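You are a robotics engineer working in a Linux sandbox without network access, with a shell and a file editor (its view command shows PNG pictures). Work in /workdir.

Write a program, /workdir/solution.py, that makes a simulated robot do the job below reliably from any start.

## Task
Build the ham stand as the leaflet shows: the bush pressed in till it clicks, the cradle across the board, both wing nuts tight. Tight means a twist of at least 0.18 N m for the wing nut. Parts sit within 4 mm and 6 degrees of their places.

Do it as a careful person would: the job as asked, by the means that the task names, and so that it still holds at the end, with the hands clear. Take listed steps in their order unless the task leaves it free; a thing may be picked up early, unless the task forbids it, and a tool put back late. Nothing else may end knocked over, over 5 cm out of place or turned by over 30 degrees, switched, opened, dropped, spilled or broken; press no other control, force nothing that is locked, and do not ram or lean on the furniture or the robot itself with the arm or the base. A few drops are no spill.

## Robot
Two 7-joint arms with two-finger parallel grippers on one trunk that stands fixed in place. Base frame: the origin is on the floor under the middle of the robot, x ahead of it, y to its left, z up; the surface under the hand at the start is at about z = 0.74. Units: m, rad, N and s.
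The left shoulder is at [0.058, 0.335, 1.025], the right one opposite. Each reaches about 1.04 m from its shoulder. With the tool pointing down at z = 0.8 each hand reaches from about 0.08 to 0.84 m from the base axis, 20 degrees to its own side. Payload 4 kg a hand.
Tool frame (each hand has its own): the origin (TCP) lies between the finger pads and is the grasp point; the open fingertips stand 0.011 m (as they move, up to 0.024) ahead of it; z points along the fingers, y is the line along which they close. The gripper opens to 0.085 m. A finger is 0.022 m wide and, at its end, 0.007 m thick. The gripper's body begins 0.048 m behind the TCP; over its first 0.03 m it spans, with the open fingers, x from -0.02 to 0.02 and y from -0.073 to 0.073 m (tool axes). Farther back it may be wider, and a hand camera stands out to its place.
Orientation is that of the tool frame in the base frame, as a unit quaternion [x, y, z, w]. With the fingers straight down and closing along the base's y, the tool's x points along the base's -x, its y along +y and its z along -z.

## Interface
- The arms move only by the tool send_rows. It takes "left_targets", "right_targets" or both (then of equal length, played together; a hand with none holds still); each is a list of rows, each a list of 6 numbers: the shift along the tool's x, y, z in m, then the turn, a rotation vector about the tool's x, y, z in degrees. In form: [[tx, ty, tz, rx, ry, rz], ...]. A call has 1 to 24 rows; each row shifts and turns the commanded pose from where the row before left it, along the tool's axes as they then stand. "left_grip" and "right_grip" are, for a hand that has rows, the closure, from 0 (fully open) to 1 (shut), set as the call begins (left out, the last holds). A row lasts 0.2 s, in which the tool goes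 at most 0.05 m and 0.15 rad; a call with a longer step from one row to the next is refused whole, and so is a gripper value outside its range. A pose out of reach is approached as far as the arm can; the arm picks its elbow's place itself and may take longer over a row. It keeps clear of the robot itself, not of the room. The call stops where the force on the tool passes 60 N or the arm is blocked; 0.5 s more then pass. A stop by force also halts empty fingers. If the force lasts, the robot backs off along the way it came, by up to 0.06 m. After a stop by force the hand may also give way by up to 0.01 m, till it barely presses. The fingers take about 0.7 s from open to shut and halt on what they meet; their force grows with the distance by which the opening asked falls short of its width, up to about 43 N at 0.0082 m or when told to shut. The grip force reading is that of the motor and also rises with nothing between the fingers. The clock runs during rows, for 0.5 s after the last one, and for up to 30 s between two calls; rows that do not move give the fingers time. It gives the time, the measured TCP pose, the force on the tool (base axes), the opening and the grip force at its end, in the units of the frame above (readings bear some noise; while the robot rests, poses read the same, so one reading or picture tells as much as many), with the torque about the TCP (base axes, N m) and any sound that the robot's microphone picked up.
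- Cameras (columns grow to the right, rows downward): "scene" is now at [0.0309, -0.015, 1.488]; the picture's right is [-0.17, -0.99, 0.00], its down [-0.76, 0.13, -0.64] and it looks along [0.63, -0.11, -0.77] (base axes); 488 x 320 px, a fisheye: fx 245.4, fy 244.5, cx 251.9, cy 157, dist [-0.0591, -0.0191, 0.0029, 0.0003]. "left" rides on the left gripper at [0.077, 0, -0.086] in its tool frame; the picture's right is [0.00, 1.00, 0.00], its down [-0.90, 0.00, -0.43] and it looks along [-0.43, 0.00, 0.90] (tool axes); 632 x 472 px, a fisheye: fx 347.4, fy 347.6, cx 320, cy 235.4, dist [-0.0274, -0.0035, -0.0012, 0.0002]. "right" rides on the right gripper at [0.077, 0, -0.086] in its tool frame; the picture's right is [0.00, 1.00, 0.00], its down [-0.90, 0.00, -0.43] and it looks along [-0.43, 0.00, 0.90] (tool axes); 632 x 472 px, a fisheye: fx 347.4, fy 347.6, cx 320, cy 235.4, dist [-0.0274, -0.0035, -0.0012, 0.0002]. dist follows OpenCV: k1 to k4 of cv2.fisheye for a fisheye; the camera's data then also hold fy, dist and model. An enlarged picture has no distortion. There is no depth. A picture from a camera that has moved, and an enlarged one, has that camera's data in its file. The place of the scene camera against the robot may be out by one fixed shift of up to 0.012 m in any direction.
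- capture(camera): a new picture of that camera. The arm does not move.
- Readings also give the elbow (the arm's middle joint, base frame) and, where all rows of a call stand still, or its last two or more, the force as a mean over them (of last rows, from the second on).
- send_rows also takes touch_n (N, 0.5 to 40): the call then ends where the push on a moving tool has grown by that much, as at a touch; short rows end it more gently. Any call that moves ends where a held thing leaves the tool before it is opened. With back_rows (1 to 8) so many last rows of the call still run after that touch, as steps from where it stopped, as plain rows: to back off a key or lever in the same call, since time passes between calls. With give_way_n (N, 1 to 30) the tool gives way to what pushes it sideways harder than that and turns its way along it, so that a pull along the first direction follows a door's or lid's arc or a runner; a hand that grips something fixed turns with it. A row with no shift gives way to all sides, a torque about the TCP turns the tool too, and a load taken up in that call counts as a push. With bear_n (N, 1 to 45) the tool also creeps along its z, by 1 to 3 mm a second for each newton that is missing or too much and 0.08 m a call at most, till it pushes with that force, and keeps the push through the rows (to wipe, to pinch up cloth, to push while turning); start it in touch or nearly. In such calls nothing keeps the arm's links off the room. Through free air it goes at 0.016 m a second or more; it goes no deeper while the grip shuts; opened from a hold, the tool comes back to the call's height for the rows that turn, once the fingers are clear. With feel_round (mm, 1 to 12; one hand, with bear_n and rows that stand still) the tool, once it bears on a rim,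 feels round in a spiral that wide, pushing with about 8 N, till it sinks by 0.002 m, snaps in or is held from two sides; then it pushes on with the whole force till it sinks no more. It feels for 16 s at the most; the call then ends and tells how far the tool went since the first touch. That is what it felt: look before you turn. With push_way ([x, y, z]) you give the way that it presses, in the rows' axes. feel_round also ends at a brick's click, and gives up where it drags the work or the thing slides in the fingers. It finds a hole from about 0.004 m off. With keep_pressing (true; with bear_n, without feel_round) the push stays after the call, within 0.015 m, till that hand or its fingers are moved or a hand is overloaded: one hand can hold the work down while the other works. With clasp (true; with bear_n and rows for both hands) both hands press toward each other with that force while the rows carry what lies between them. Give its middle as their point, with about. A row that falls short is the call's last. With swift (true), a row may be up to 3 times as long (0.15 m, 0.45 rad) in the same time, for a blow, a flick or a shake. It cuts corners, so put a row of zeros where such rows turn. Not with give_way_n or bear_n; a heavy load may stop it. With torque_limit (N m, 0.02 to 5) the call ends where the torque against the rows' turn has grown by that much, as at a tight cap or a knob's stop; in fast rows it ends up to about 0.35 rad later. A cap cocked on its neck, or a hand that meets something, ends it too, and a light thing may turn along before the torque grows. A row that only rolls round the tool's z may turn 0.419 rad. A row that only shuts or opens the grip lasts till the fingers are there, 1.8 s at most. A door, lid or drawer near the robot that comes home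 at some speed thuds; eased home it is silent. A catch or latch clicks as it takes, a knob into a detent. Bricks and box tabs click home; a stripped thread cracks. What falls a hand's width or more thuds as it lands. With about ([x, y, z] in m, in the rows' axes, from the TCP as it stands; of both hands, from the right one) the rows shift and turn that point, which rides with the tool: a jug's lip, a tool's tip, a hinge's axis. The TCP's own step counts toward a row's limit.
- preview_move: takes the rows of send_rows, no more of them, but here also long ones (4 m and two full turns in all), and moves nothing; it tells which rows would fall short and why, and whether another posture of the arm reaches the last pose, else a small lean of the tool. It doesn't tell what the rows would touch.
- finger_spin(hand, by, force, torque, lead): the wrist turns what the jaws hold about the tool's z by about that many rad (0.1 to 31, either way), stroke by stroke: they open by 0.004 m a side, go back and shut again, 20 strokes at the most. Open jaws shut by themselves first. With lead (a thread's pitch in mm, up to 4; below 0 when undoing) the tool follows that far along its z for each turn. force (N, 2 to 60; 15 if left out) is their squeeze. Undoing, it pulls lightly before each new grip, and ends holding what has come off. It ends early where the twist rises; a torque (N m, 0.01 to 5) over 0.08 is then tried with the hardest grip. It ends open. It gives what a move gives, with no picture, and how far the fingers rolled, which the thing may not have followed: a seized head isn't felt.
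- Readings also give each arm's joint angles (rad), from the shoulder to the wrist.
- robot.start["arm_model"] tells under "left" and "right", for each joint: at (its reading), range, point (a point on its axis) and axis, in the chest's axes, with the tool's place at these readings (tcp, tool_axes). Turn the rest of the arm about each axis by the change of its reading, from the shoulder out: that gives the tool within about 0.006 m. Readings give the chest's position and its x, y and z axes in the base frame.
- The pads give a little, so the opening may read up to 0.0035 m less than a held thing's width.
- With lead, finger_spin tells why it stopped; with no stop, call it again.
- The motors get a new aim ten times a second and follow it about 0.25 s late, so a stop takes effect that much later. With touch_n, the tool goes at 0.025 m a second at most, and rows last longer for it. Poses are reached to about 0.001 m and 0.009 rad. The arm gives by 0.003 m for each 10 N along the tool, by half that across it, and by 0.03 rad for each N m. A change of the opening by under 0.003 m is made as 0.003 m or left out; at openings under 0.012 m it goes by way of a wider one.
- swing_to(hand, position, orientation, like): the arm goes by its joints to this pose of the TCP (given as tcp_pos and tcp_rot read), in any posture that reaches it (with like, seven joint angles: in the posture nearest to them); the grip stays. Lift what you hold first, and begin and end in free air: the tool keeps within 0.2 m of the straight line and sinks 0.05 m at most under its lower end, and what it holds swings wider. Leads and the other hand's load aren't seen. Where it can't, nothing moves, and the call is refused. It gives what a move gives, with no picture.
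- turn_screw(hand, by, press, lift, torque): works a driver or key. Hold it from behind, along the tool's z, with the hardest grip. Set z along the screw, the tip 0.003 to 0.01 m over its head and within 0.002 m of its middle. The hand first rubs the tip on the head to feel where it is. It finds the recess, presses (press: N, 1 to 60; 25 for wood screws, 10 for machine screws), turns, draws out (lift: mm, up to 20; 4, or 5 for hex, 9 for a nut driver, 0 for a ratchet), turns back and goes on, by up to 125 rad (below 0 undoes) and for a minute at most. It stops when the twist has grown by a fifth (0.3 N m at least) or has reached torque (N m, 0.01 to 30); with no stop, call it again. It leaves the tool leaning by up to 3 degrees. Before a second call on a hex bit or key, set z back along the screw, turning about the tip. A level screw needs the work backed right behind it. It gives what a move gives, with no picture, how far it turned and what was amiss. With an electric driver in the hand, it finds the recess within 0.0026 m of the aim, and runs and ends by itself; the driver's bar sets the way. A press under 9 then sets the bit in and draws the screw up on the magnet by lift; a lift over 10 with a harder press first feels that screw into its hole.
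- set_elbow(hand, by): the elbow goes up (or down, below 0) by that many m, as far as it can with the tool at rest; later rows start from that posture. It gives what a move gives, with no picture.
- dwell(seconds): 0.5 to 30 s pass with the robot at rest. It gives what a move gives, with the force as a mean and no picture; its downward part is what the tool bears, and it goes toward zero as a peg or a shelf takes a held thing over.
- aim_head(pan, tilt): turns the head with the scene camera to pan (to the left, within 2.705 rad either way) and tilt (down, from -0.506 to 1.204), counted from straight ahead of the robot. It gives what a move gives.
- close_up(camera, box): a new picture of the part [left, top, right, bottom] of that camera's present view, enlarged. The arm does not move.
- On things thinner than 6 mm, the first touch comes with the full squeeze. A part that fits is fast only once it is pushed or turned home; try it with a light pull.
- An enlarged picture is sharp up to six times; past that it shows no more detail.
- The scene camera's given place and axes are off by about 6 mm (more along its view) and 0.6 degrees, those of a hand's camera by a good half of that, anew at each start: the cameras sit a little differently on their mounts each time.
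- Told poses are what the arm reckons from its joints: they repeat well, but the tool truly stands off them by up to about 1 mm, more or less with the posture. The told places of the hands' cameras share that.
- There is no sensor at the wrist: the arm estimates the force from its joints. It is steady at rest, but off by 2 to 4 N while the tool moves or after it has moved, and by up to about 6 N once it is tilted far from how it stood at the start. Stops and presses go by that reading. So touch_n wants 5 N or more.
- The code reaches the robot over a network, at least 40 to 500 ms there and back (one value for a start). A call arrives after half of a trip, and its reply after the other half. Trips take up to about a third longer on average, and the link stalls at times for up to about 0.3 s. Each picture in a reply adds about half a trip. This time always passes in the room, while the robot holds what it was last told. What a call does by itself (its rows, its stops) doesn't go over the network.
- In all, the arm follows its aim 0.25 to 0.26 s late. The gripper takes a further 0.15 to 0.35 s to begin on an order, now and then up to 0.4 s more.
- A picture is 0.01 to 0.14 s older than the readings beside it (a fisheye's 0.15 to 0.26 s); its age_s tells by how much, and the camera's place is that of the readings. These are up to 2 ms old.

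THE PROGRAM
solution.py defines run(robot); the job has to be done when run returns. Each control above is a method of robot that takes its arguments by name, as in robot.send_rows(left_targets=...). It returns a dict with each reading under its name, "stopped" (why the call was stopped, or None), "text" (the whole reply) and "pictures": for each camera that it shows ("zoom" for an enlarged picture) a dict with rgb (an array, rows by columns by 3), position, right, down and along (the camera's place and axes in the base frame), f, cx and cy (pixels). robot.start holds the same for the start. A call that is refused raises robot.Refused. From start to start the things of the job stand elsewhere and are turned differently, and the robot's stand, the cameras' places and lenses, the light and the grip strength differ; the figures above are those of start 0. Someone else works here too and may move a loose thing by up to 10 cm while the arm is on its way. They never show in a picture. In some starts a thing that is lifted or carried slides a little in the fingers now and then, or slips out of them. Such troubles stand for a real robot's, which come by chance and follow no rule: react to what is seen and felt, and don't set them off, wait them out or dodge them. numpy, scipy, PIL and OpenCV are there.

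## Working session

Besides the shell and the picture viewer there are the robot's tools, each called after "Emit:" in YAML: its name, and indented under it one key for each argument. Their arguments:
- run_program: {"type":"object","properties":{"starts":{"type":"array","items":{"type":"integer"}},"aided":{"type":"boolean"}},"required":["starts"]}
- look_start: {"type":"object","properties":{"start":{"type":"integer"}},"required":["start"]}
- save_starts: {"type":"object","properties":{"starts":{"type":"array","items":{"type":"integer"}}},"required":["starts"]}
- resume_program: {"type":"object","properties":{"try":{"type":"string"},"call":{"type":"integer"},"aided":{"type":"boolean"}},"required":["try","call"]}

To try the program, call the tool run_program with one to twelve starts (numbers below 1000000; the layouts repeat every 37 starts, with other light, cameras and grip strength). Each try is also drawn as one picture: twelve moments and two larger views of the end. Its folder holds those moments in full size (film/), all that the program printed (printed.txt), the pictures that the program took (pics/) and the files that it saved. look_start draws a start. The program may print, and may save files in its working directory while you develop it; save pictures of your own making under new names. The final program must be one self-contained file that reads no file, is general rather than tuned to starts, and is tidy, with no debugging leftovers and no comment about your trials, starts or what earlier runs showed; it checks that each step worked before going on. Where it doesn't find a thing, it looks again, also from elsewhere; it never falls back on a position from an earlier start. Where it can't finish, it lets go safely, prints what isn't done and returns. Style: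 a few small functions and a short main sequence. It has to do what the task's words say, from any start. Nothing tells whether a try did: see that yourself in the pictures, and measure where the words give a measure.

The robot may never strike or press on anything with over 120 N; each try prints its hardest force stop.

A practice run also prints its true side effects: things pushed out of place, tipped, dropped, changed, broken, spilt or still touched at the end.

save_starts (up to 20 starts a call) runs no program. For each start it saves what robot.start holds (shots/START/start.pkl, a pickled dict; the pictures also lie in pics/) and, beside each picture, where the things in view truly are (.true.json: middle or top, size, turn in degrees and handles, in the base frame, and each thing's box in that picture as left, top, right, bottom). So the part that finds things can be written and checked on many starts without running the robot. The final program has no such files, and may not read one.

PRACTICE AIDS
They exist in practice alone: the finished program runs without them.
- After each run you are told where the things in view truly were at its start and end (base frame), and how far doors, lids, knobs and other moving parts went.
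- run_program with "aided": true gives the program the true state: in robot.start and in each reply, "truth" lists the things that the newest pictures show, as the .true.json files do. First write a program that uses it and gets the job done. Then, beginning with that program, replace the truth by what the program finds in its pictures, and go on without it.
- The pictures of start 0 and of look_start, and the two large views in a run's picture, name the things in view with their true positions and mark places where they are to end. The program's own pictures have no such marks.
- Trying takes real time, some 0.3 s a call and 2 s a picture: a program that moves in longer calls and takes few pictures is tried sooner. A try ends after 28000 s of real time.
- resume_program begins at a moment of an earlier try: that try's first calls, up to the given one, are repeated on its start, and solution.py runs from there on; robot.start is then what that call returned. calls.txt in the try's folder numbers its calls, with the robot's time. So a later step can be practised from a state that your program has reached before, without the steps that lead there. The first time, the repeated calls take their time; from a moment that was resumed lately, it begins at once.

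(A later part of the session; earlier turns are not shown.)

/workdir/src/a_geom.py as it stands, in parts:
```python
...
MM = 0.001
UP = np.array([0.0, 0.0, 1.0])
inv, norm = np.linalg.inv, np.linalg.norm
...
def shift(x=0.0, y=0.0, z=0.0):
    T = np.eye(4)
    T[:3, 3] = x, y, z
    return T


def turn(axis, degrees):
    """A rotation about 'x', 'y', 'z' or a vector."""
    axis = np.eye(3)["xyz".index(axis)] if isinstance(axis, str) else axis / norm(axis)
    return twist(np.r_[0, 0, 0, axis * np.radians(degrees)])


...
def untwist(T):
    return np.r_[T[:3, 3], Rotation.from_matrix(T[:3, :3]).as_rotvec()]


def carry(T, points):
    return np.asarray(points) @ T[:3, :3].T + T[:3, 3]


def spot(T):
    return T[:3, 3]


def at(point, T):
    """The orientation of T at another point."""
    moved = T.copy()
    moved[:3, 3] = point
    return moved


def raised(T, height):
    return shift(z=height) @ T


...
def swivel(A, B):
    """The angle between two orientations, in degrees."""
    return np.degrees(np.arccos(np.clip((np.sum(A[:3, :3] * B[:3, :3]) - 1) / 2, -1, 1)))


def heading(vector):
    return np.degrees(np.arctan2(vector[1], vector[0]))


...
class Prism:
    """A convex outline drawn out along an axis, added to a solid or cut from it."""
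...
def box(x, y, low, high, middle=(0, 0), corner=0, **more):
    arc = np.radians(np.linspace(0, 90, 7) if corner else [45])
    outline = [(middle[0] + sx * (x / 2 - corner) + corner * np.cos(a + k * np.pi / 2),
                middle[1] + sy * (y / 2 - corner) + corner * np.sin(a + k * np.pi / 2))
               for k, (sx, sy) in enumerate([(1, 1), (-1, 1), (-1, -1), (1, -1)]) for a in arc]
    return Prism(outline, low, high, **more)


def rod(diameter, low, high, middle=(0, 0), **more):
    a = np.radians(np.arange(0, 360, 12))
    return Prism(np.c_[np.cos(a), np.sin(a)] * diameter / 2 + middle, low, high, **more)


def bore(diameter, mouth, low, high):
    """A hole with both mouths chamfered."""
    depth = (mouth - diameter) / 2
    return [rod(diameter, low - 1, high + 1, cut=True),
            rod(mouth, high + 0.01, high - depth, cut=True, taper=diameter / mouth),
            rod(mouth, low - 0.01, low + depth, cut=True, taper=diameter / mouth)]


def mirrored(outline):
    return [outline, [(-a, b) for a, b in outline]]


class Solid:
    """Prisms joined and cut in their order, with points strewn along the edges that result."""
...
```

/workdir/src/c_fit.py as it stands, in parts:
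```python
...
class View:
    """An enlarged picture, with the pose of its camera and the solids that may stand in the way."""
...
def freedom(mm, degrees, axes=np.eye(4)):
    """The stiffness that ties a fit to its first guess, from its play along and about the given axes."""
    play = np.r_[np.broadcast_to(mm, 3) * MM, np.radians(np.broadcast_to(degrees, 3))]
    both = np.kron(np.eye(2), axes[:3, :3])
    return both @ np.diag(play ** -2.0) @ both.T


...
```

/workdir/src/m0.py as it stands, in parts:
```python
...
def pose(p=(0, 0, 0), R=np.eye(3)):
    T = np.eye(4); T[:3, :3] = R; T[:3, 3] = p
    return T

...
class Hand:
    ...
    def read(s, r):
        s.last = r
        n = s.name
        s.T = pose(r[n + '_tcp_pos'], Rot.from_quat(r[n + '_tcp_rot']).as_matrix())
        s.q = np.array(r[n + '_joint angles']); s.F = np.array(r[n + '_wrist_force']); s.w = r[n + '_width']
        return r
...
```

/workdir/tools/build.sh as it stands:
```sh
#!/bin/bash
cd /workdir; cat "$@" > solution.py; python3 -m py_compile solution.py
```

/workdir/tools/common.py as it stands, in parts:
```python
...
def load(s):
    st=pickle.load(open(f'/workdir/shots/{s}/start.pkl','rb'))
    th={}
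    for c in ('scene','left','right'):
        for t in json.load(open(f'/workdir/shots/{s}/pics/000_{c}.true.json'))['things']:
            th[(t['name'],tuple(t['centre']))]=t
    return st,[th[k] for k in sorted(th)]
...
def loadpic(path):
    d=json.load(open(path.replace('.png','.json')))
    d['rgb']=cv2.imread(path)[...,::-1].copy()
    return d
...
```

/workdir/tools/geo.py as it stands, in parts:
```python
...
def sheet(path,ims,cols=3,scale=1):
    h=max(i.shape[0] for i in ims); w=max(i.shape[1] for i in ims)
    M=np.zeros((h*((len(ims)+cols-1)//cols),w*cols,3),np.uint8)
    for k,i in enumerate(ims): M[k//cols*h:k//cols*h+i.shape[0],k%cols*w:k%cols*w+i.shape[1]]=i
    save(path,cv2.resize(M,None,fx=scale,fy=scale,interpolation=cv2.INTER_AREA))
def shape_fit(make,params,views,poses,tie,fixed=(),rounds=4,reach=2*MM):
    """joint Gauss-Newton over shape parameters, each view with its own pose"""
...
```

View /workdir/view/a.png

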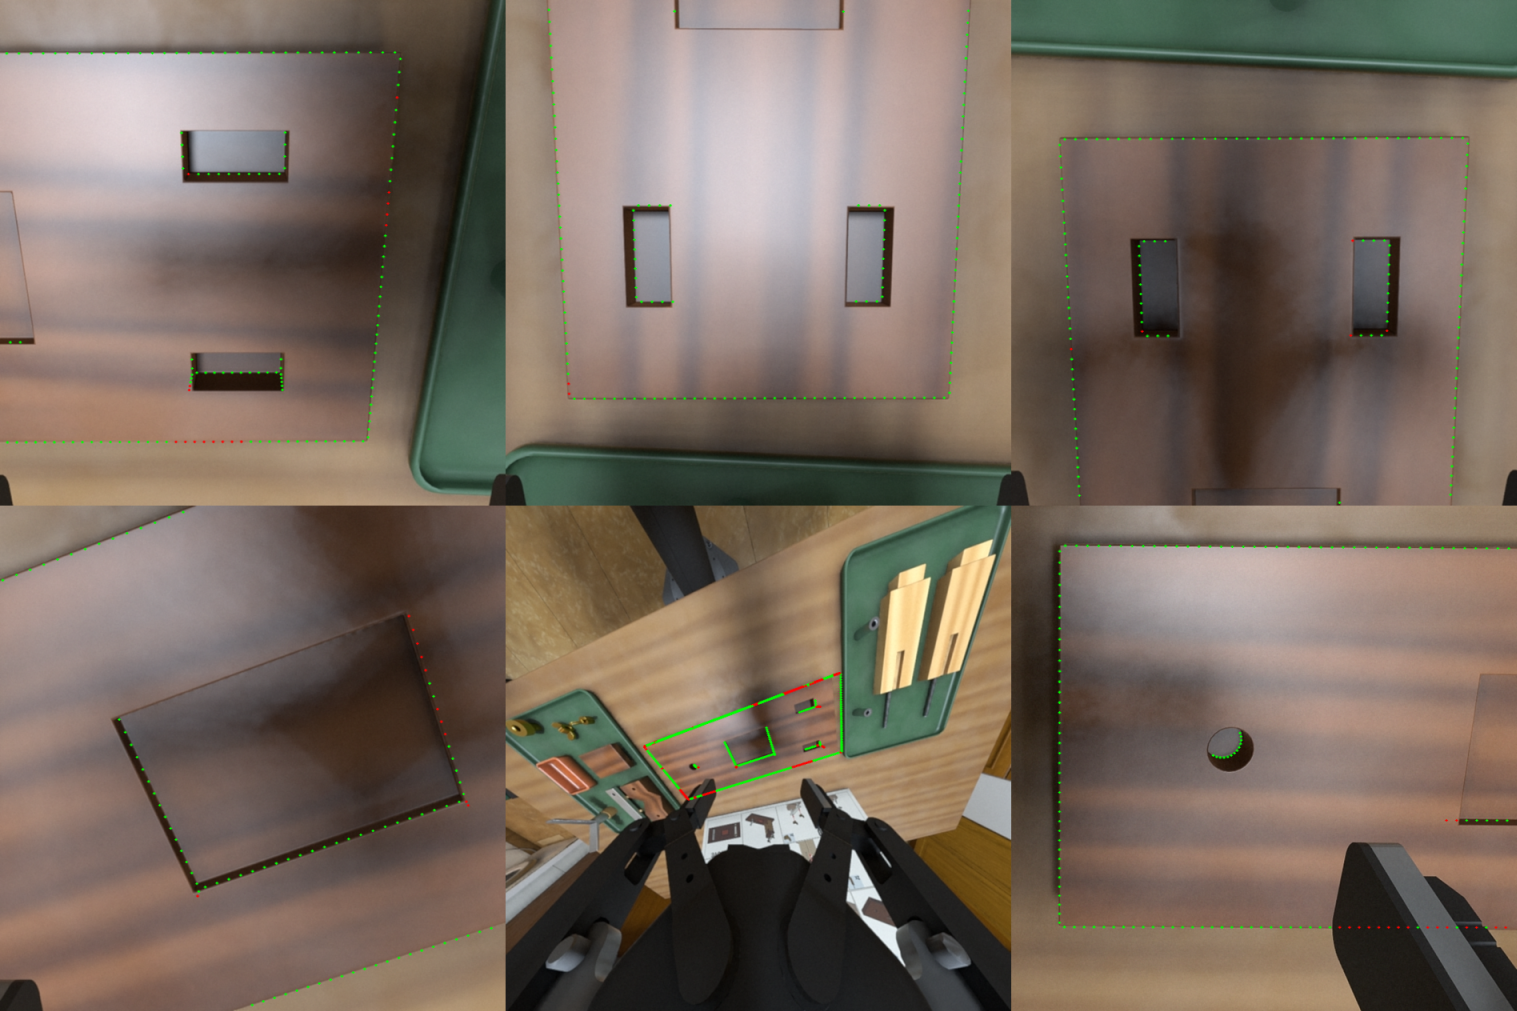

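```bash
cd /workdir; cat > /tmp/a.py <<'EOF'
exec(open('/workdir/tools/geo.py').read())
P='runs/004_start3/pics/%03d_zoom.png'
V=lambda *n:[View(loadpic(P%k)) for k in n]
E=0.01
out=[]
def board(mx,my,ml,mw,md,rl,rw,rd,ry,hy,hd,hh):
    return Solid([box(150,380,-26,0),box(rw,rl,-rd,E,(0,ry),cut=True),rod(hd,-hh,E,(0,hy),cut=True)]+[box(mw,ml,-md,E,(s*mx,my),cut=True) for s in (1,-1)],4)
v=V(2,5,9,33)
out+=shape_fit(board,dict(mx=42,my=135,ml=37.6,mw=17.6,md=17,rl=89,rw=59,rd=4,ry=10,hy=-122,hd=17,hh=14),v,[shift(.675,.02,.767)@shift(y=d) for d in (-.002,-.002,-.002,.002)],freedom(3,.3),reach=3*MM,rounds=6)[2:]
def upright(tw,tl,tt,bl,gw,gl,gd,sl,sd,sx):
    return Solid([box(16,56,tl,tl+bl),box(tt,tw,0,tl),box(2*gd,gw,tl+bl-gl,tl+bl+E,(-8+E,0),cut=True),rod(sd,tl+bl,tl+bl+sl,(sx,0))],2.5)
T=shift(.622,.332,.752)@turn('z',-3)@turn('y',90)@shift(z=-.116)
out+=shape_fit(upright,dict(tw=36,tl=16,tt=15.9,bl=140,gw=13,gl=60,gd=3,sl=76,sd=6,sx=0),V(16,19,21,24,26),[T]*5,freedom(3,.5),reach=4*MM,rounds=6)
def sleeve(d,m): return Solid([rod(15,0,30)]+bore(d,m,0,30),1)
out+=shape_fit(sleeve,dict(d=7,m=8.6),V(29),[shift(.554,.273,.744)],freedom(3,.3),reach=3*MM)
def saddle(hx,hd,vx,vd):
    return Solid([box(120,50,0,26),Prism([(-vx,26+E),(vx,26+E),(0,26-vd)],-25-E,25+E,'y',cut=True)]+[rod(hd,-E,26+E,(s*hx,0),cut=True) for s in (1,-1)],2)
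out+=shape_fit(saddle,dict(hx=42,hd=7.5,vx=28,vd=12),V(37,42),[shift(.723,-.259,.744)]*2,freedom(3,.5),reach=4*MM,rounds=6)[:1]
def bar(hx,hd): return Solid([box(120,22,0,8)]+[rod(hd,-E,8+E,(s*hx,0),cut=True) for s in (1,-1)],2)
out+=shape_fit(bar,dict(hx=42,hd=7.5),V(37,40,55),[shift(.723,-.327,.752)]*3,freedom(3,.5),reach=4*MM)[1:2]
def brace(l,h): return Solid([box(l,12,0,h)],2)
out+=shape_fit(brace,dict(l=79,h=58),V(45,47),[shift(.603,-.275,.758)@turn('z',90)@turn('x',90)@shift(z=-.029)]*2,freedom(3,.5),reach=4*MM)[1:]
def dish(l,w,h,c,t,fl): return Solid([box(w,l,0,h,corner=c),box(w-2*t,l-2*t,fl,h+E,corner=max(c-t,1),cut=True)],2)
out+=shape_fit(dish,dict(l=86,w=56,h=20,c=8,t=3,fl=3),V(50,52),[shift(.603,-.383,.744)@turn('z',90)]*2,freedom(2,.5),reach=4*MM,rounds=6)
def cradle(tx,tz,vz,th,hd):
    n=np.array([tz-vz,-tx]);n/=norm(n)
    arm=[(0,vz),(tx,tz),(tx+n[0]*th,tz+n[1]*th),(n[0]*th,vz+n[1]*th)]
    return Solid([rod(10,0,18),rod(hd,18,vz-th)]+[Prism(o,-11,11,'y') for o in mirrored(arm)],1.5)
out+=shape_fit(cradle,dict(tx=51.5,tz=76,vz=42,th=4,hd=20),V(42,55,57),[shift(.723,-.393,.745)]*3,freedom(2,.5),reach=6*MM,rounds=7)[1:]
def bush(d,m,fl,sd): return Solid([rod(sd,0,23-fl),rod(30,23-fl,23)]+bore(d,m,0,23),1)
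out+=shape_fit(bush,dict(d=10.6,m=12.8,fl=10,sd=16),V(60,62),[shift(.497,-.363,.744)]*2,freedom(2,.3),reach=3*MM)[1:]
def nut(hd,hh,d,m,t,ax,az,bx,bz,cx,cz,dx,dz,ex,ez,fx,fz):
    return Solid([rod(hd,0,hh)]+[Prism(o,-t/2,t/2,'y') for o in mirrored([(ax,az),(bx,bz),(cx,cz),(dx,dz),(ex,ez),(fx,fz)])]+bore(d,m,0,hh),.8)
L=shift(.522,-.309,.7515)@turn('z',12)@turn('x',90)@shift(z=-.01)
out+=shape_fit(nut,dict(hd=15,hh=11,d=6.6,m=8.4,t=4,ax=6,az=1,bx=15,bz=5,cx=19,cz=12,dx=18,dz=19.5,ex=12.5,ez=20,fx=6,fz=11),V(65,67,70,72),[shift(.52,-.256,.744)@turn('z',90)]*2+[L]*2,freedom(2,2),reach=3*MM,rounds=7,fixed=('ax','fx'))[1:]
sheet('view/a.png',out,6,.52)
EOF
time python3 /tmp/a.py
```

```text
{'mx': '42.09±0.03', 'my': '135.29±0.06', 'ml': '37.54±0.08', 'mw': '17.54±0.07', 'md': '19.08±0.27', 'rl': '89.09±0.23', 'rw': '59.99±0.16', 'rd': '6.99±0.41', 'ry': '10.27±0.11', 'hy': '-124.80±0.12', 'hd': '17.65±0.12', 'hh': '5.92±1.12'}
   match 0.87 d [-1.2 -0.3  1.4] [ 0.16 -0.63 -0.06]
   match 0.91 d [-0.3 -0.2 -0.7] [0.51 0.23 0.02]
   match 0.88 d [-1.4  0.   1.7] [-0.26  0.56 -0.16]
   match 0.89 d [-0.4  0.3 -2.3] [ 0.22 -0.1  -0.47]
{'tw': '35.87±0.08', 'tl': '16.04±0.05', 'tt': '14.67±0.16', 'bl': '139.85±0.21', 'gw': '13.46±0.16', 'gl': '60.24±0.19', 'gd': '0.64±0.25', 'sl': '76.00±0.18', 'sd': '5.25±0.06', 'sx': '2.32±0.23'}
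   match 0.91 d [ 0.  -2.   2.3] [-0.89  0.1  -0.09]
   match 0.98 d [-2.1 -1.9  0.8] [-0.02 -0.67 -0.14]
   match 0.96 d [-1.2 -0.4  1.3] [-0.59 -0.11  0.34]
   match 0.90 d [-1.3 -2.7  2.2] [1.36 0.07 0.81]
   match 0.90 d [-1.4 -1.2  3.2] [-0.13  0.38  0.3 ]
{'d': '6.85±0.11', 'm': '6.93±0.11'}
   match 0.90 d [-1.5 -1.5  1.9] [-0.02 -0.19  0.  ]
{'hx': '45.05±0.08', 'hd': '7.34±0.11', 'vx': '27.56±0.20', 'vd': '15.94±0.14'}
   match 0.80 d [-1.3 -1.7 -3.2] [-0.39  0.46 -0.78]
   match 0.77 d [-1.2 -1.6 -3.4] [-0.41  0.58 -0.62]
{'hx': '45.34±0.06', 'hd': '7.80±0.06'}
   match 0.95 d [-1.7 -1.1 -4.3] [-0.86  0.39 -0.73]
   match 0.98 d [-2.5  1.9 -3.9] [ 2.46 -0.51 -0.85]
   match 0.95 d [-1.7  2.5 -2.4] [-0.48  0.13 -0.8 ]
{'l': '77.99±0.54', 'h': '56.66±0.38'}
   match 0.96 d [-2.1  2.9 -3.5] [-0.17  0.06 -0.88]
   match 0.97 d [-1.4 -2.3  0.2] [-1.    0.46 -0.84]
{'l': '83.45±0.44', 'w': '55.50±0.30', 'h': '18.73±0.18', 'c': '7.36±0.25', 't': '1.37±0.05', 'fl': '-0.32±2.00'}
   match 0.88 d [-2.   3.5  0.9] [ 0.06  0.21 -0.61]
   match 0.81 d [-2.2  0.1 -1.7] [-1.93 -0.45 -0.79]
{'tx': '52.68±1.18', 'tz': '76.31±1.69', 'vz': '42.08±0.25', 'th': '-0.30±0.13', 'hd': '22.11±0.12'}
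   match 0.83 d [-1.9 -0.6 -6. ] [-1.06  0.45 -1.23]
   match 0.87 d [-0.7  2.1 -4.6] [ 0.1  -0.7  -1.26]
   match 0.85 d [-1.8 -0.7 -5. ] [-1.08  0.54 -0.55]
{'d': '12.85±0.09', 'm': '12.86±0.09', 'fl': '9.12±0.15', 'sd': '11.66±2.00'}
   match 1.00 d [-2.6  1.3  0.4] [-0.01 -0.02  0.  ]
   match 1.00 d [-1.4 -0.9 -1.9] [-0.03  0.13  0.  ]
{'hd': '15.04±0.10', 'hh': '11.07±0.08', 'd': '8.31±0.11', 'm': '8.46±0.10', 't': '3.61±0.06', 'az': '1.79±0.19', 'bx': '14.79±0.22', 'bz': '5.34±0.20', 'cx': '18.82±0.12', 'cz': '11.81±0.21', 'dx': '17.94±0.12', 'dz': '19.62±0.15', 'ex': '12.18±0.10', 'ez': '19.45±0.15', 'fz': '9.99±0.19'}
   match 0.99 d [-1.   2.5 -0.6] [ 0.19 -1.19 -0.36]
   match 0.94 d [-2.  -1.5 -1.1] [-1.    0.68 -0.87]
   match 1.00 d [-2.1  1.5 -1. ] [ 2.33 -0.99 -0.08]
   match 0.95 d [-2.3 -0.4 -1.4] [-0.12  1.6   0.52]
real	0m12.634s
user	0m22.330s
sys	0m0.183s
```

View /workdir/view/a.png

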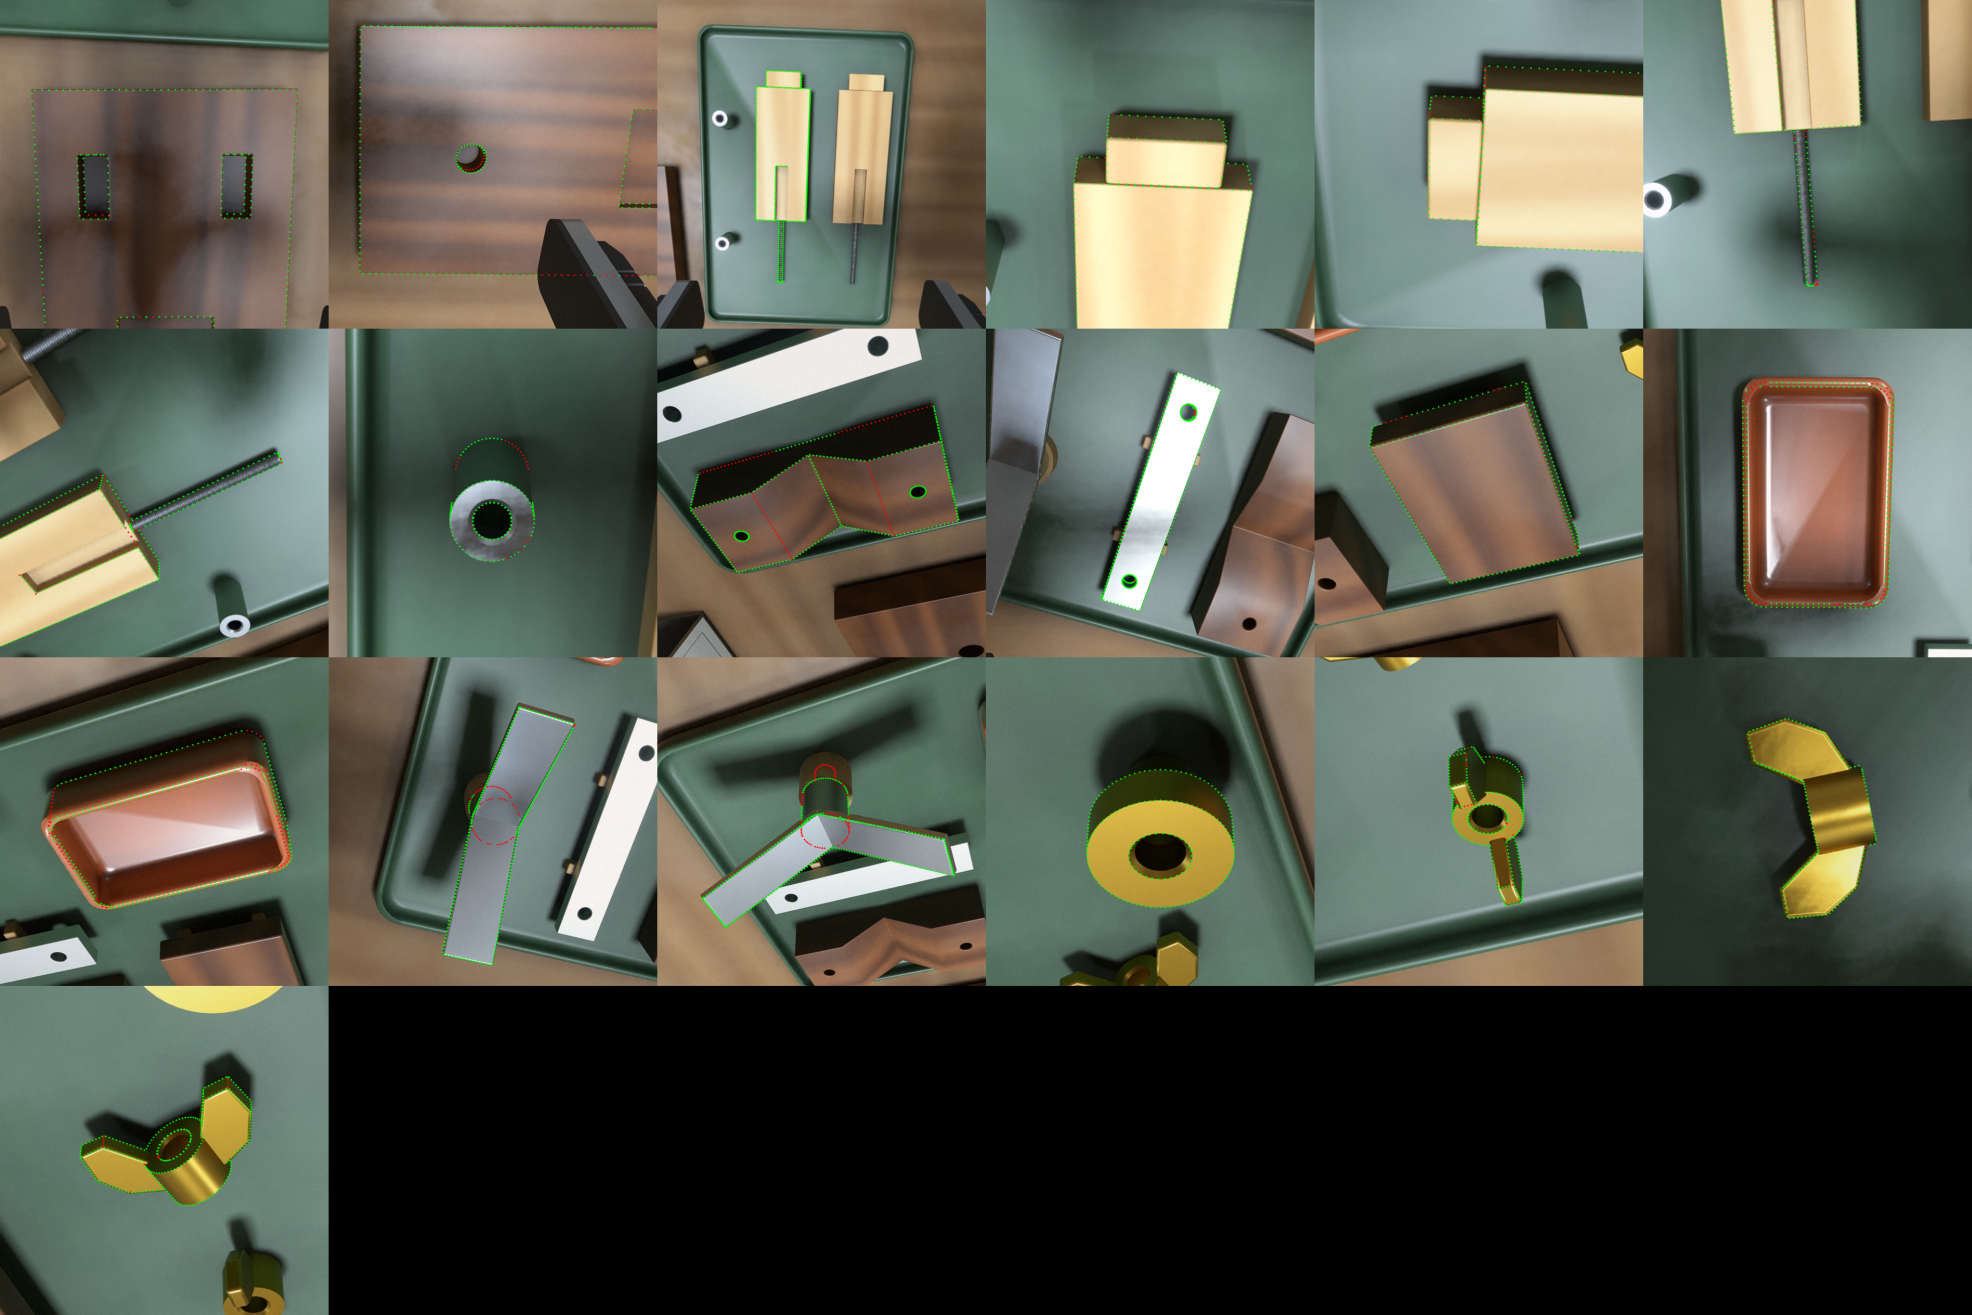

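```bash
cd /workdir
cat > src/d_arm.py <<'EOF'


# ---------------------------------------------------------------- arms

def euler_zyz(R):
    tilt = np.arccos(np.clip(R[..., 2, 2], -1, 1))
    return np.stack([np.arctan2(R[..., 1, 2], R[..., 0, 2]), tilt, np.arctan2(R[..., 2, 1], -R[..., 2, 0])], -1)


def wrapped(radians):
    return (radians + np.pi) % (2 * np.pi) - np.pi


class Arm:
    """The kinematics of one arm: where joint angles put the tool, and which angles suit a tool pose."""

    SWIVELS = np.radians([-60, -40, -20, 0, 20, 40, 60])

    def __init__(self, model, chest):
        self.rest, self.limits = np.array(model["at"]), np.array(model["range"])
        self.points, self.axes = carry(chest, model["point"]), np.array(model["axis"]) @ chest[:3, :3].T
        self.axes /= norm(self.axes, axis=1)[:, None]
        self.tool = shift(*model["tcp"])
        self.tool[:3, :3] = np.array(model["tool_axes"]).T
        self.tool = chest @ self.tool
        self.shoulder = np.r_[self.points[0, :2], self.points[1, 2]]
        ends = np.array([self.points[1], self.points[3], self.points[5], spot(self.tool)])
        links = np.vstack([UP, np.diff(ends, axis=0)])
        self.lengths = norm(links[1:], axis=1)
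        self.signs = np.ones(7)
        self.signs[::2] = np.sign(np.sum(links * self.axes[::2], 1))
        self.roll = turn("z", -heading(self.tool_pose(np.zeros((1, 7)))[0, :3, 0]))[:3, :3]

    def tool_pose(self, angles):
        R, p = np.eye(3), np.zeros(3)
        for point, axis, change in zip(self.points, self.axes, (angles - self.rest).T):
            step = Rotation.from_rotvec(change[:, None] * axis).as_matrix()
            R, p = R @ step, p + np.einsum("...ij,...j->...i", R, point - step @ point)
        T = np.tile(np.eye(4), (len(angles), 1, 1))
        T[:, :3, :3], T[:, :3, 3] = R, p
        return T @ self.tool

    def postures(self, poses):
        """For tool poses (n): joint angles (n, k, 7) with the elbow up, and how awkward each is (inf: impossible)."""
        upper, fore, hand = self.lengths
        way = poses[:, :3, 3] - hand * poses[:, :3, 2] - self.shoulder
        span = norm(way, axis=1)[:, None]
        way = (way / span)[:, None]
        bend = np.arccos(np.clip((span ** 2 - upper ** 2 - fore ** 2) / (2 * upper * fore), -1, 1))
        lift = np.arctan2(fore * np.sin(bend), upper + fore * np.cos(bend))[..., None]
        level = np.cross(UP, way)
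        level /= norm(level, axis=-1, keepdims=True)
        hinge = np.cos(self.SWIVELS)[:, None] * level + np.sin(self.SWIVELS)[:, None] * np.cross(way, level)
        frames = []
        for tip in (lift, lift - bend[..., None]):
            z = np.cos(tip) * way + np.sin(tip) * np.cross(way, hinge)
            frames.append(np.stack([np.cross(hinge, z), hinge, z], -1))
        wrist = euler_zyz(np.swapaxes(frames[1], -1, -2) @ poses[:, None, :3, :3] @ self.roll)
        trunk = np.concatenate([euler_zyz(frames[0]), np.broadcast_to(bend[..., None], wrist[..., :1].shape)], -1)
        flipped = wrist * [1, -1, 1] + [np.pi, 0, np.pi]
        angles = wrapped(np.concatenate([np.concatenate([trunk, w], -1) for w in (wrist, flipped)], 1)) * self.signs
        room = np.minimum(angles - self.limits[:, 0], self.limits[:, 1] - angles)
        tight = np.maximum(0, 1 - room / [0.5, 0.5, 0.5, 0.9, 1.2, 0.45, 0.6])
        cost = (3 * tight ** 2).sum(-1) + 0.4 * np.tile(self.SWIVELS, 2) ** 2
        cost += np.maximum(0, 1 - np.abs(angles[..., 5]) / 0.35)
        return angles, np.where(np.all(room > [0.2, 0.1, 0.2, 0.3, 0.3, 0.1, 0.2], -1), cost, np.inf)

    def effort(self, poses):
        return self.postures(poses)[1].min(1)
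EOF
cat > exp/base.py <<'EOF'

import time, pickle
DOWN = turn("y", 180)
class H:
    def __init__(s, robot, name):
        s.robot, s.name = robot, name
        chest = shift(*robot.start["chest position"])
        s.arm = Arm(robot.start["arm_model"][name], chest)
        s.read(robot.start)
    def read(s, r):
        s.last = r; n = s.name
        s.T = shift(*r[n + '_tcp_pos']); s.T[:3,:3] = Rotation.from_quat(r[n + '_tcp_rot']).as_matrix()
        s.q = np.array(r[n + '_joint angles']); s.F = np.array(r[n + '_wrist_force']); s.w = r[n + '_width']
        return r
    def rows(s, rows, grip=None, **kw):
        kw[s.name + '_targets'] = [list(map(float, r)) for r in rows]
        if grip is not None: kw[s.name + '_grip'] = float(grip)
        return s.read(s.robot.send_rows(**kw))
    def move(s, T, step=0.04, rot=0.13, **kw):
        A = s.T; rv = untwist(inv(A) @ T)[3:]; d = spot(T) - spot(A)
        n = max(1, int(np.ceil(max(norm(d) / step, norm(rv) / rot))))
        rows = [np.r_[(A[:3, :3] @ Rotation.from_rotvec(rv * i / n).as_matrix()).T @ d / n, np.degrees(rv / n)] for i in range(n)]
        for i in range(0, n, 24):
            r = s.rows(rows[i:i + 24], **kw)
            if r['stopped']: break
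        return r
    def swing(s, T):
        q, c = s.arm.postures(T[None]); k = np.argmin(c[0] + 0.1 * norm(q[0] - s.q, axis=1)); t = s.last['clock']; q0 = s.q
        try:
            r = s.read(s.robot.swing_to(hand=s.name, position=spot(T).tolist(), orientation=Rotation.from_matrix(T[:3, :3]).as_quat().tolist(), like=q[0, k].tolist()))
        except s.robot.Refused as e:
            log('refused', e, c[0,k]); return
        log('swing cost %.2f dt %.1f maxdq %.2f' % (c[0, k], r['clock'] - t, np.abs(s.q-q0).max()), 'dq', np.round(s.q - q[0, k], 2), 'err', np.round(untwist(inv(T) @ s.T) * 1000, 1), 'fk', np.round(untwist(inv(s.arm.tool_pose(s.q[None])[0]) @ s.T) * 1000, 1), r['stopped'])
        return r
LOG = open('log.txt', 'w')
def log(*a): print(*a, file=LOG, flush=True)
def truth(r, name): return [t for t in r['truth'] if t['name'] == name]
CAM_P = np.array([0.077, 0, -0.086]); CAM_A = np.array([-0.4314, 0, 0.9022])
def view_pose(target, dist, yaw=0, tilt=0):
    R = turn('y', tilt) @ turn('z', yaw) @ DOWN
    return at(np.array(target) - R[:3,:3] @ (CAM_P + dist * turn('y', 8)[:3,:3] @ CAM_A), R)
EOF
cat > exp/e2.py <<'EOF'
def run(robot):
    L, R = H(robot,'left'), H(robot,'right')
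    b = np.array(truth(robot.start,'ham stand board')[0]['centre']); b[2]=0.767
    shots=[]
    def snap(h, box, tag):
        p=robot.close_up(camera=h.name, box=box)['pictures']['zoom']
        shots.append(dict(tag=tag,hand=h.name,pic=p,T=h.T.copy(),w=h.w,q=h.q.copy()))
    L.swing(at([0.45,0.4,1.05],turn('z',150)@DOWN))
    for h,ty,s in ((R,-0.11,1),(L,0.11,-1)):
        for yaw,tilt,d in ((180,0,.22),(90*s,-10,.22),(-90*s,-10,.22),(20*s,-10,.22),(180,-20,.33),(120*s,-10,.33),(-120*s,-10,.33),(180,-25,.19)):
            h.swing(view_pose(b+[0,ty,0],d,yaw,tilt))
            snap(h,[170,35,470,335],'cal')
        h.swing(at([b[0]-0.16,-0.1*s,0.9],turn('z',180)@DOWN))
        for g in (0,.2,.4,.6,.8,1):
            t=h.last['clock']; h.rows([[0]*6],grip=g); log('grip',g,h.w,h.last['clock']-t,h.last[h.name+'_finger_force'])
            snap(h,[170,200,470,470],'finger')
        if h is R:
            h.swing(at([0.45,-0.4,1.05],turn('z',180)@DOWN))
    h=L
    h.swing(at(b+[-0.14,0.1,0.05],turn('z',180)@DOWN))
    for p in (b+[-0.14,0.1,0.05], b+[-0.05,0.07,0.05]):
        h.move(at(p,h.T)); F=h.F
        r=h.move(raised(h.T,-0.07),step=0.003,touch_n=6); log('touch',spot(h.T),h.F-F,r['stopped']); log(r['text'])
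        h.rows([[0]*6]*3); log('rest',spot(h.T),h.F-F)
        h.move(at(p,h.T)); log('up',spot(h.T)-p,h.F-F)
    h.move(at(b+[-0.1,0,0.05],h.T)); h.move(raised(h.T,-0.045)); F=h.F
    r=h.move(shift(x=0.03)@h.T,step=0.002,touch_n=20); log('push',spot(h.T)-b,h.F-F,r['stopped'])
    h.move(shift(x=-0.03)@h.T); h.move(raised(h.T,0.1))
    h.swing(at([0.5,0.1,1.1],turn('x',-90)@turn('z',180)@DOWN)); h.rows([[0]*6],grip=0)
    robot.aim_head(pan=0.3,tilt=0.7)
    p=robot.close_up(camera='scene',box=[150,80,350,240])['pictures']['zoom']; shots.append(dict(tag='hand',pic=p,T=h.T.copy()))
    h.swing(at([0.5,0.1,1.1],turn('x',-90)@turn('z',90)@DOWN))
    p=robot.close_up(camera='scene',box=[150,80,350,240])['pictures']['zoom']; shots.append(dict(tag='hand',pic=p,T=h.T.copy()))
    pickle.dump(shots,open('shots.pkl','wb'))
EOF
tools/build.sh src/a_geom.py src/c_fit.py src/d_arm.py exp/base.py exp/e2.py; cat > /tmp/a.py <<'EOF'
exec(open('/workdir/tools/geo.py').read()); exec(open('/workdir/src/d_arm.py').read())
st,_=load(0)
for n in ('left','right'):
    a=Arm(st['arm_model'][n],shift(*st['chest position']))
    print(a.signs,a.lengths,a.roll.round(2))
    T=a.tool_pose(a.rest[None]); q,c=a.postures(T); print(a.rest); print(np.c_[q[0],c[0]].round(2)[:8]); print((a.tool_pose(q[0])[:,:3,3]-T[0,:3,3]).round(3)[:3],[round(swivel(t,T[0]),1) for t in a.tool_pose(q[0])])
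EOF
python3 /tmp/a.py
```

```text
[-1.  1.  1.  1.  1.  1.  1.] [0.42084205 0.31438209 0.30950008] [[-1.  0.  0.]
 [-0. -1.  0.]
 [ 0.  0.  1.]]
[-0.38868  0.67492 -1.08961  1.3905   0.59498  1.42524  2.45184]
[[-0.49  0.84 -1.47  1.42  0.84  1.6   2.25  0.44]
 [-0.42  0.66 -1.13  1.42  0.59  1.43  2.44  0.19]
 [-0.2   0.51 -0.65  1.42  0.31  1.32  2.68  0.46]
 [ 0.2   0.44  0.    1.42  0.    1.28  2.94   inf]
 [ 0.6   0.51  0.65  1.42 -0.31  1.32 -3.08   inf]
 [ 0.82  0.66  1.13  1.42 -0.59  1.43 -2.84  1.45]
 [ 0.9   0.84  1.47  1.42 -0.84  1.6  -2.65  0.75]
 [-0.49  0.84 -1.47  1.42 -2.3  -1.6  -0.9   0.86]]
[[-0.013  0.005  0.009]
 [-0.011  0.002  0.007]
 [-0.007 -0.     0.004]] [np.float64(0.0), np.float64(0.0), np.float64(0.0), np.float64(0.0), np.float64(0.0), np.float64(0.0), np.float64(0.0), np.float64(0.0), np.float64(0.0), np.float64(0.0), np.float64(0.0), np.float64(0.0), np.float64(0.0), np.float64(0.0)]
[ 1.  1. -1.  1. -1.  1. -1.] [0.42082828 0.31435579 0.30950016] [[-1. -0.  0.]
 [ 0. -1.  0.]
 [ 0.  0.  1.]]
[-0.76725  0.6264  -1.4851   1.55561  0.62448  1.53222  2.41746]
[[ 0.99  0.73  1.69  1.58 -0.73  1.64 -2.46  0.48]
 [ 0.98  0.52  1.41  1.58 -0.52  1.48 -2.69  0.64]
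 [ 0.79  0.33  0.95  1.58 -0.27  1.37 -2.95   inf]
 [ 0.09  0.22 -0.    1.58 -0.    1.33  3.05   inf]
 [-0.6   0.33 -0.95  1.58  0.27  1.37  2.77  0.85]
 [-0.8   0.52 -1.41  1.58  0.52  1.48  2.5   0.21]
 [-0.8   0.73 -1.69  1.58  0.73  1.64  2.28  0.48]
 [ 0.99  0.73  1.69  1.58  2.41 -1.64  0.68  1.13]]
[[ 0.017  0.001 -0.009]
 [ 0.014  0.004 -0.006]
 [ 0.01   0.004 -0.003]] [np.float64(0.0), np.float64(0.0), np.float64(0.0), np.float64(0.0), np.float64(0.0), np.float64(0.0), np.float64(0.0), np.float64(0.0), np.float64(0.0), np.float64(0.0), np.float64(0.0), np.float64(0.0), np.float64(0.0), np.float64(0.0)]
```

Emit:
run_program:
  starts: [4]
  aided: true

```text
start 4: the program ran to its end; ended at 204 s after 80 calls; force stops 0; side effects: none; picture: runs/005_start4/film.png
truly, at the start (base frame, m): ham stand board middle [0.625, 0.07, 0.753], turned -90.0 degrees; upright middle [0.554, 0.475, 0.752], turned -88.0 degrees; spacer sleeve middle [0.493, 0.325, 0.759], turned -88.0 degrees; upright middle [0.556, 0.389, 0.752], turned -88.0 degrees; spacer sleeve middle [0.623, 0.329, 0.759], turned -88.0 degrees; brace panel middle [0.541, -0.229, 0.758], turned 117.0 degrees; hoof saddle middle [0.66, -0.207, 0.757], turned -87.0 degrees; clamp bar middle [0.663, -0.275, 0.756], turned -87.0 degrees; hip cradle middle [0.667, -0.341, 0.783], turned -87.0 degrees; drip dish middle [0.546, -0.337, 0.754], turned 3.0 degrees; wing nut middle [0.462, -0.199, 0.751], turned -60.0 degrees; wing nut middle [0.464, -0.302, 0.751], turned 170.0 degrees; swivel bush middle [0.464, -0.354, 0.755], turned -87.0 degrees; green spares tray middle [0.578, -0.278, 0.751], turned -87.0 degrees; green parts tray middle [0.561, 0.411, 0.746], turned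 -88.0 degrees
truly, at the end (base frame, m): ham stand board middle [0.638, 0.07, 0.753], turned -90.0 degrees; upright middle [0.554, 0.475, 0.752], turned -88.0 degrees; spacer sleeve middle [0.493, 0.325, 0.759], turned -88.0 degrees; upright middle [0.556, 0.389, 0.752], turned -88.0 degrees; spacer sleeve middle [0.623, 0.329, 0.759], turned -88.0 degrees; brace panel middle [0.541, -0.229, 0.758], turned 117.0 degrees; hoof saddle middle [0.66, -0.207, 0.757], turned -87.0 degrees; clamp bar middle [0.663, -0.275, 0.756], turned -87.0 degrees; hip cradle middle [0.667, -0.341, 0.783], turned -87.0 degrees; drip dish middle [0.546, -0.337, 0.754], turned 3.0 degrees; wing nut middle [0.462, -0.199, 0.751], turned -60.0 degrees; wing nut middle [0.464, -0.302, 0.751], turned 170.0 degrees; swivel bush middle [0.464, -0.354, 0.755], turned -87.0 degrees; green spares tray middle [0.578, -0.278, 0.751], turned -87.0 degrees
```

```bash
cd /workdir; D=$(ls -d runs/* | tail -1); ls $D; grep -v '^right_\|^chest\|^head' $D/log.txt | cut -c1-200
```

```text
calls.txt
film
film.png
log.txt
pics
printed.txt
shots.pkl
solution.py
swing cost 0.00 dt 6.5 maxdq 1.93 dq [ 0.01 -0.    0.02  0.   -0.01  0.    0.01] err [-0.1 -0.6  0.4 -1.9  0.5 -3.6] fk [ 0.3  0.2  0.5 -0.7 -1.5  0.3] None
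swing cost 0.00 dt 15.6 maxdq 2.81 dq [-0.    0.   -0.   -0.01  0.    0.01 -0.  ] err [-0.2  0.2  0.3 -2.  -4.  -0. ] fk [-0.2 -0.2  0.6  0.1 -1.3 -1.3] None
swing cost 0.00 dt 6.5 maxdq 1.67 dq [ 0.03 -0.    0.05  0.   -0.04 -0.    0.03] err [-0.1 -0.  -0.1  2.6  4.5  2.4] fk [ 0.2 -0.4 -0.2  1.5  0.2  1.4] None
swing cost 0.00 dt 10.7 maxdq 3.13 dq [-0.03  0.   -0.04 -0.    0.03  0.   -0.01] err [-0.7 -0.5  0.2  3.2  1.8 -4.1] fk [-0.4  0.1 -0.4 -0.   1.1  0.3] None
swing cost 0.20 dt 6.1 maxdq 1.49 dq [ 0.02  0.01  0.03 -0.02 -0.01 -0.01  0.01] err [-0.   0.1 -0.3 -2.5  1.2  0.1] fk [-0.2  0.3 -0.5 -0.4 -1.2 -2.7] None
swing cost 0.00 dt 10.9 maxdq 3.22 dq [-0.02 -0.   -0.02  0.    0.01 -0.   -0.  ] err [-0.3  0.2 -0.3  1.   0.6 -5.9] fk [ 0.6  0.6  0.1  0.3 -0.3  0.6] None
swing cost 0.00 dt 4.1 maxdq 0.81 dq [ 0.02 -0.    0.04  0.   -0.03 -0.    0.02] err [ 0.  -0.5 -0.   4.   1.3  0.6] fk [1.6 0.3 0.3 0.6 1.1 2.7] None
swing cost 0.00 dt 7.5 maxdq 2.00 dq [-0.01 -0.   -0.02 -0.    0.02  0.   -0.01] err [ 0.2 -0.4  0.2 -4.8 -1.7  1.8] fk [-0.3  0.4  0.8 -0.7 -0.8 -0.4] None
swing cost 0.03 dt 6.2 maxdq 1.56 dq [ 0.02 -0.    0.03 -0.   -0.04 -0.01  0.04] err [-0.1  0.1  0.2 -1.5 -0.7 -2.4] fk [ 0.3 -0.   0.3 -0.7  1.1  1.3] None
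swing cost 0.00 dt 3.5 maxdq 0.60 dq [-0.01  0.   -0.01 -0.    0.01  0.   -0.  ] err [ 0.1 -0.4 -0.3 -2.   0.  -4. ] fk [ 0.6  0.4 -0.   0.3  1.4 -0.2] None
grip 0 0.0853 1.1000000000000085 0.1
grip 0.2 0.068 2.0999999999999943 0.1
grip 0.4 0.0512 2.0 0.0
grip 0.6 0.034 2.299999999999997 0.0
grip 0.8 0.0173 2.1000000000000085 0.0
grip 1 0.0 2.0999999999999943 31.7
swing cost 0.00 dt 3.6 maxdq 0.70 dq [ 0.   -0.    0.01  0.    0.   -0.    0.01] err [-0.6 -0.1 -0.1 -4.   0.  -2. ] fk [ 0.  -0.7  0.3  0.2 -0.9 -0.4] None
swing cost 0.00 dt 83.8 maxdq 0.97 dq [-0.    0.    0.   -0.   -0.    0.    0.01] err [ 0.   0.   0.3 -2.  -4.   4. ] fk [-0.  -0.5  0.5 -0.6 -2.2 -0.1] None
swing cost 0.00 dt 6.4 maxdq 1.65 dq [ 0.02  0.    0.03 -0.   -0.02  0.    0.02] err [-0.2  0.1  0.5  0.4  1.3  1.5] fk [-1.   0.1 -0.2 -0.8 -1.2  2.2] None
swing cost 0.00 dt 10.7 maxdq 3.15 dq [-0.02  0.   -0.02 -0.    0.02  0.   -0.01] err [ 0.   0.2 -0.1 -1.8 -0.4 -4.2] fk [-0.2 -0.2 -0.3  0.4 -2.1  0.9] None
swing cost 0.33 dt 5.5 maxdq 1.36 dq [ 0.02  0.02  0.03 -0.03 -0.01 -0.01  0.02] err [-0.6  0.3  0.   4.8  2.8 -0.3] fk [-0.6  0.4  0.2  0.2 -1.1 -1.1] None
swing cost 0.01 dt 10.4 maxdq 3.07 dq [-0.03  0.   -0.03 -0.    0.02  0.   -0.01] err [ 0.2  0.2 -0.5  1.6  0.6  2.3] fk [ 0.4  0.7 -0.2 -0.5  1.   1.2] None
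swing cost 0.00 dt 4.2 maxdq 0.85 dq [ 0.01  0.    0.02 -0.   -0.01  0.    0.01] err [0.1 0.2 0.4 3.1 0.5 3.4] fk [-0.2  0.4 -0.1  0.1  0.   0.2] None
swing cost 0.00 dt 7.5 maxdq 2.01 dq [ 0.   -0.    0.01  0.   -0.01 -0.    0.01] err [-0.2  0.2  0.5 -1.5 -0.3 -0.5] fk [ 0.  -0.2 -0.2 -0.  -0.6 -2.7] None
swing cost 0.46 dt 7.8 maxdq 2.13 dq [ 0.04  0.    0.06 -0.02 -0.04 -0.03  0.04] err [ 0.  -0.3  0.   4.6 -0.7  7.2] fk [-0.  -0.4  0.1  1.6  1.9  2.1] None
swing cost 0.05 dt 4.1 maxdq 0.83 dq [ 0.02  0.01  0.03 -0.02 -0.01 -0.01  0.02] err [ 0.1  0.2 -0.3  0.   0.   2. ] fk [-0.6  0.4  0.3  0.1 -1.8  1.4] None
grip 0 0.0853 1.0999999999999943 0.0
grip 0.2 0.0685 2.0999999999999943 0.1
grip 0.4 0.0512 2.0999999999999943 0.1
grip 0.6 0.0345 2.0 0.0
grip 0.8 0.0173 2.1000000000000227 0.1
grip 1 0.0 2.1999999999999886 30.3
swing cost 0.15 dt 2.5 maxdq 0.22 dq [ 0.    0.02  0.01 -0.01  0.01  0.   -0.  ] err [ 0.  -0.6  0.4  2.  -2.  -6. ] fk [ 0.9 -0.1 -0.2 -0.3  0.7 -1.3] None
touch [0.4851 0.1699 0.7644] [ 0.   0.5 -0.4] stopped in row 20 (left hand): the force on the tool changed by as much as was asked; the commanded pose now lies on the row's line, as far along as the t
clock: 167.0
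left_tcp_pos: [0.4851, 0.1699, 0.7644]
left_tcp_rot: [1.0, -0.002, 0.0, -0.001]
left_wrist_force: [-0.3, -0.1, 0.0]
left_moment: [-0.06, 0.01, 0.05]
left_width: 0.0
left_finger_force: 30.1
left_joint angles: [0.054, 0.799, -0.466, 1.813, 0.555, 0.663, -0.843]
left_elbow: [0.3601, 0.3201, 1.32]
left joints allow a turn about the tool's z of: [4.363, -3.665]
stopped in row 20 (left hand): the force on the tool changed by as much as was asked; the commanded pose now lies on the row's line, as far along as the tool got
rest [0.4852 0.1699 0.7644] [ 0.   0.5 -0.4]
up [-0.0002 -0.0007  0.0004] [0.4 1.2 0.4]
touch [0.5751 0.1411 0.7917] [ 1.5 -0.3 -0.5] stopped in row 11 (left hand): the force on the tool changed by as much as was asked; the commanded pose now lies on the row's line, as far along as the t
clock: 174.5
left_tcp_pos: [0.5751, 0.1411, 0.7917]
left_tcp_rot: [1.0, -0.002, 0.0, -0.001]
left_wrist_force: [0.4, -0.3, -0.5]
left_moment: [0.03, 0.18, 0.12]
left_width: 0.0
left_finger_force: 30.9
left_joint angles: [0.075, 0.904, -0.504, 1.438, 0.497, 0.929, -0.716]
left_elbow: [0.3879, 0.3111, 1.287]
left joints allow a turn about the tool's z of: [4.189, -3.491]
stopped in row 11 (left hand): the force on the tool changed by as much as was asked; the commanded pose now lies on the row's line, as far along as the tool got
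rest [0.5752 0.141  0.7917] [ 1.6 -0.2 -0.6]
up [-0.0003 -0.0006 -0.0002] [1.3 0.2 0.3]
push [-0.0726 -0.0006  0.0046] [-5.5  0.2  1.1] None
swing cost 0.21 dt 6.0 maxdq 1.71 dq [-0.01  0.02 -0.01 -0.01  0.01 -0.01 -0.  ] err [-0.4  0.4 -0.3 -0.   1.4 -1.4] fk [-0.5  0.1  0.  -1.6 -1.9 -0.7] None
swing cost 0.21 dt 7.9 maxdq 1.56 dq [-0.01  0.02 -0.02 -0.01  0.02 -0.02 -0.01] err [-0.2  0.  -0.1  2.  -4.  -2. ] fk [-0.1  0.4  0.2 -0.7  0.5 -0.4] None
```

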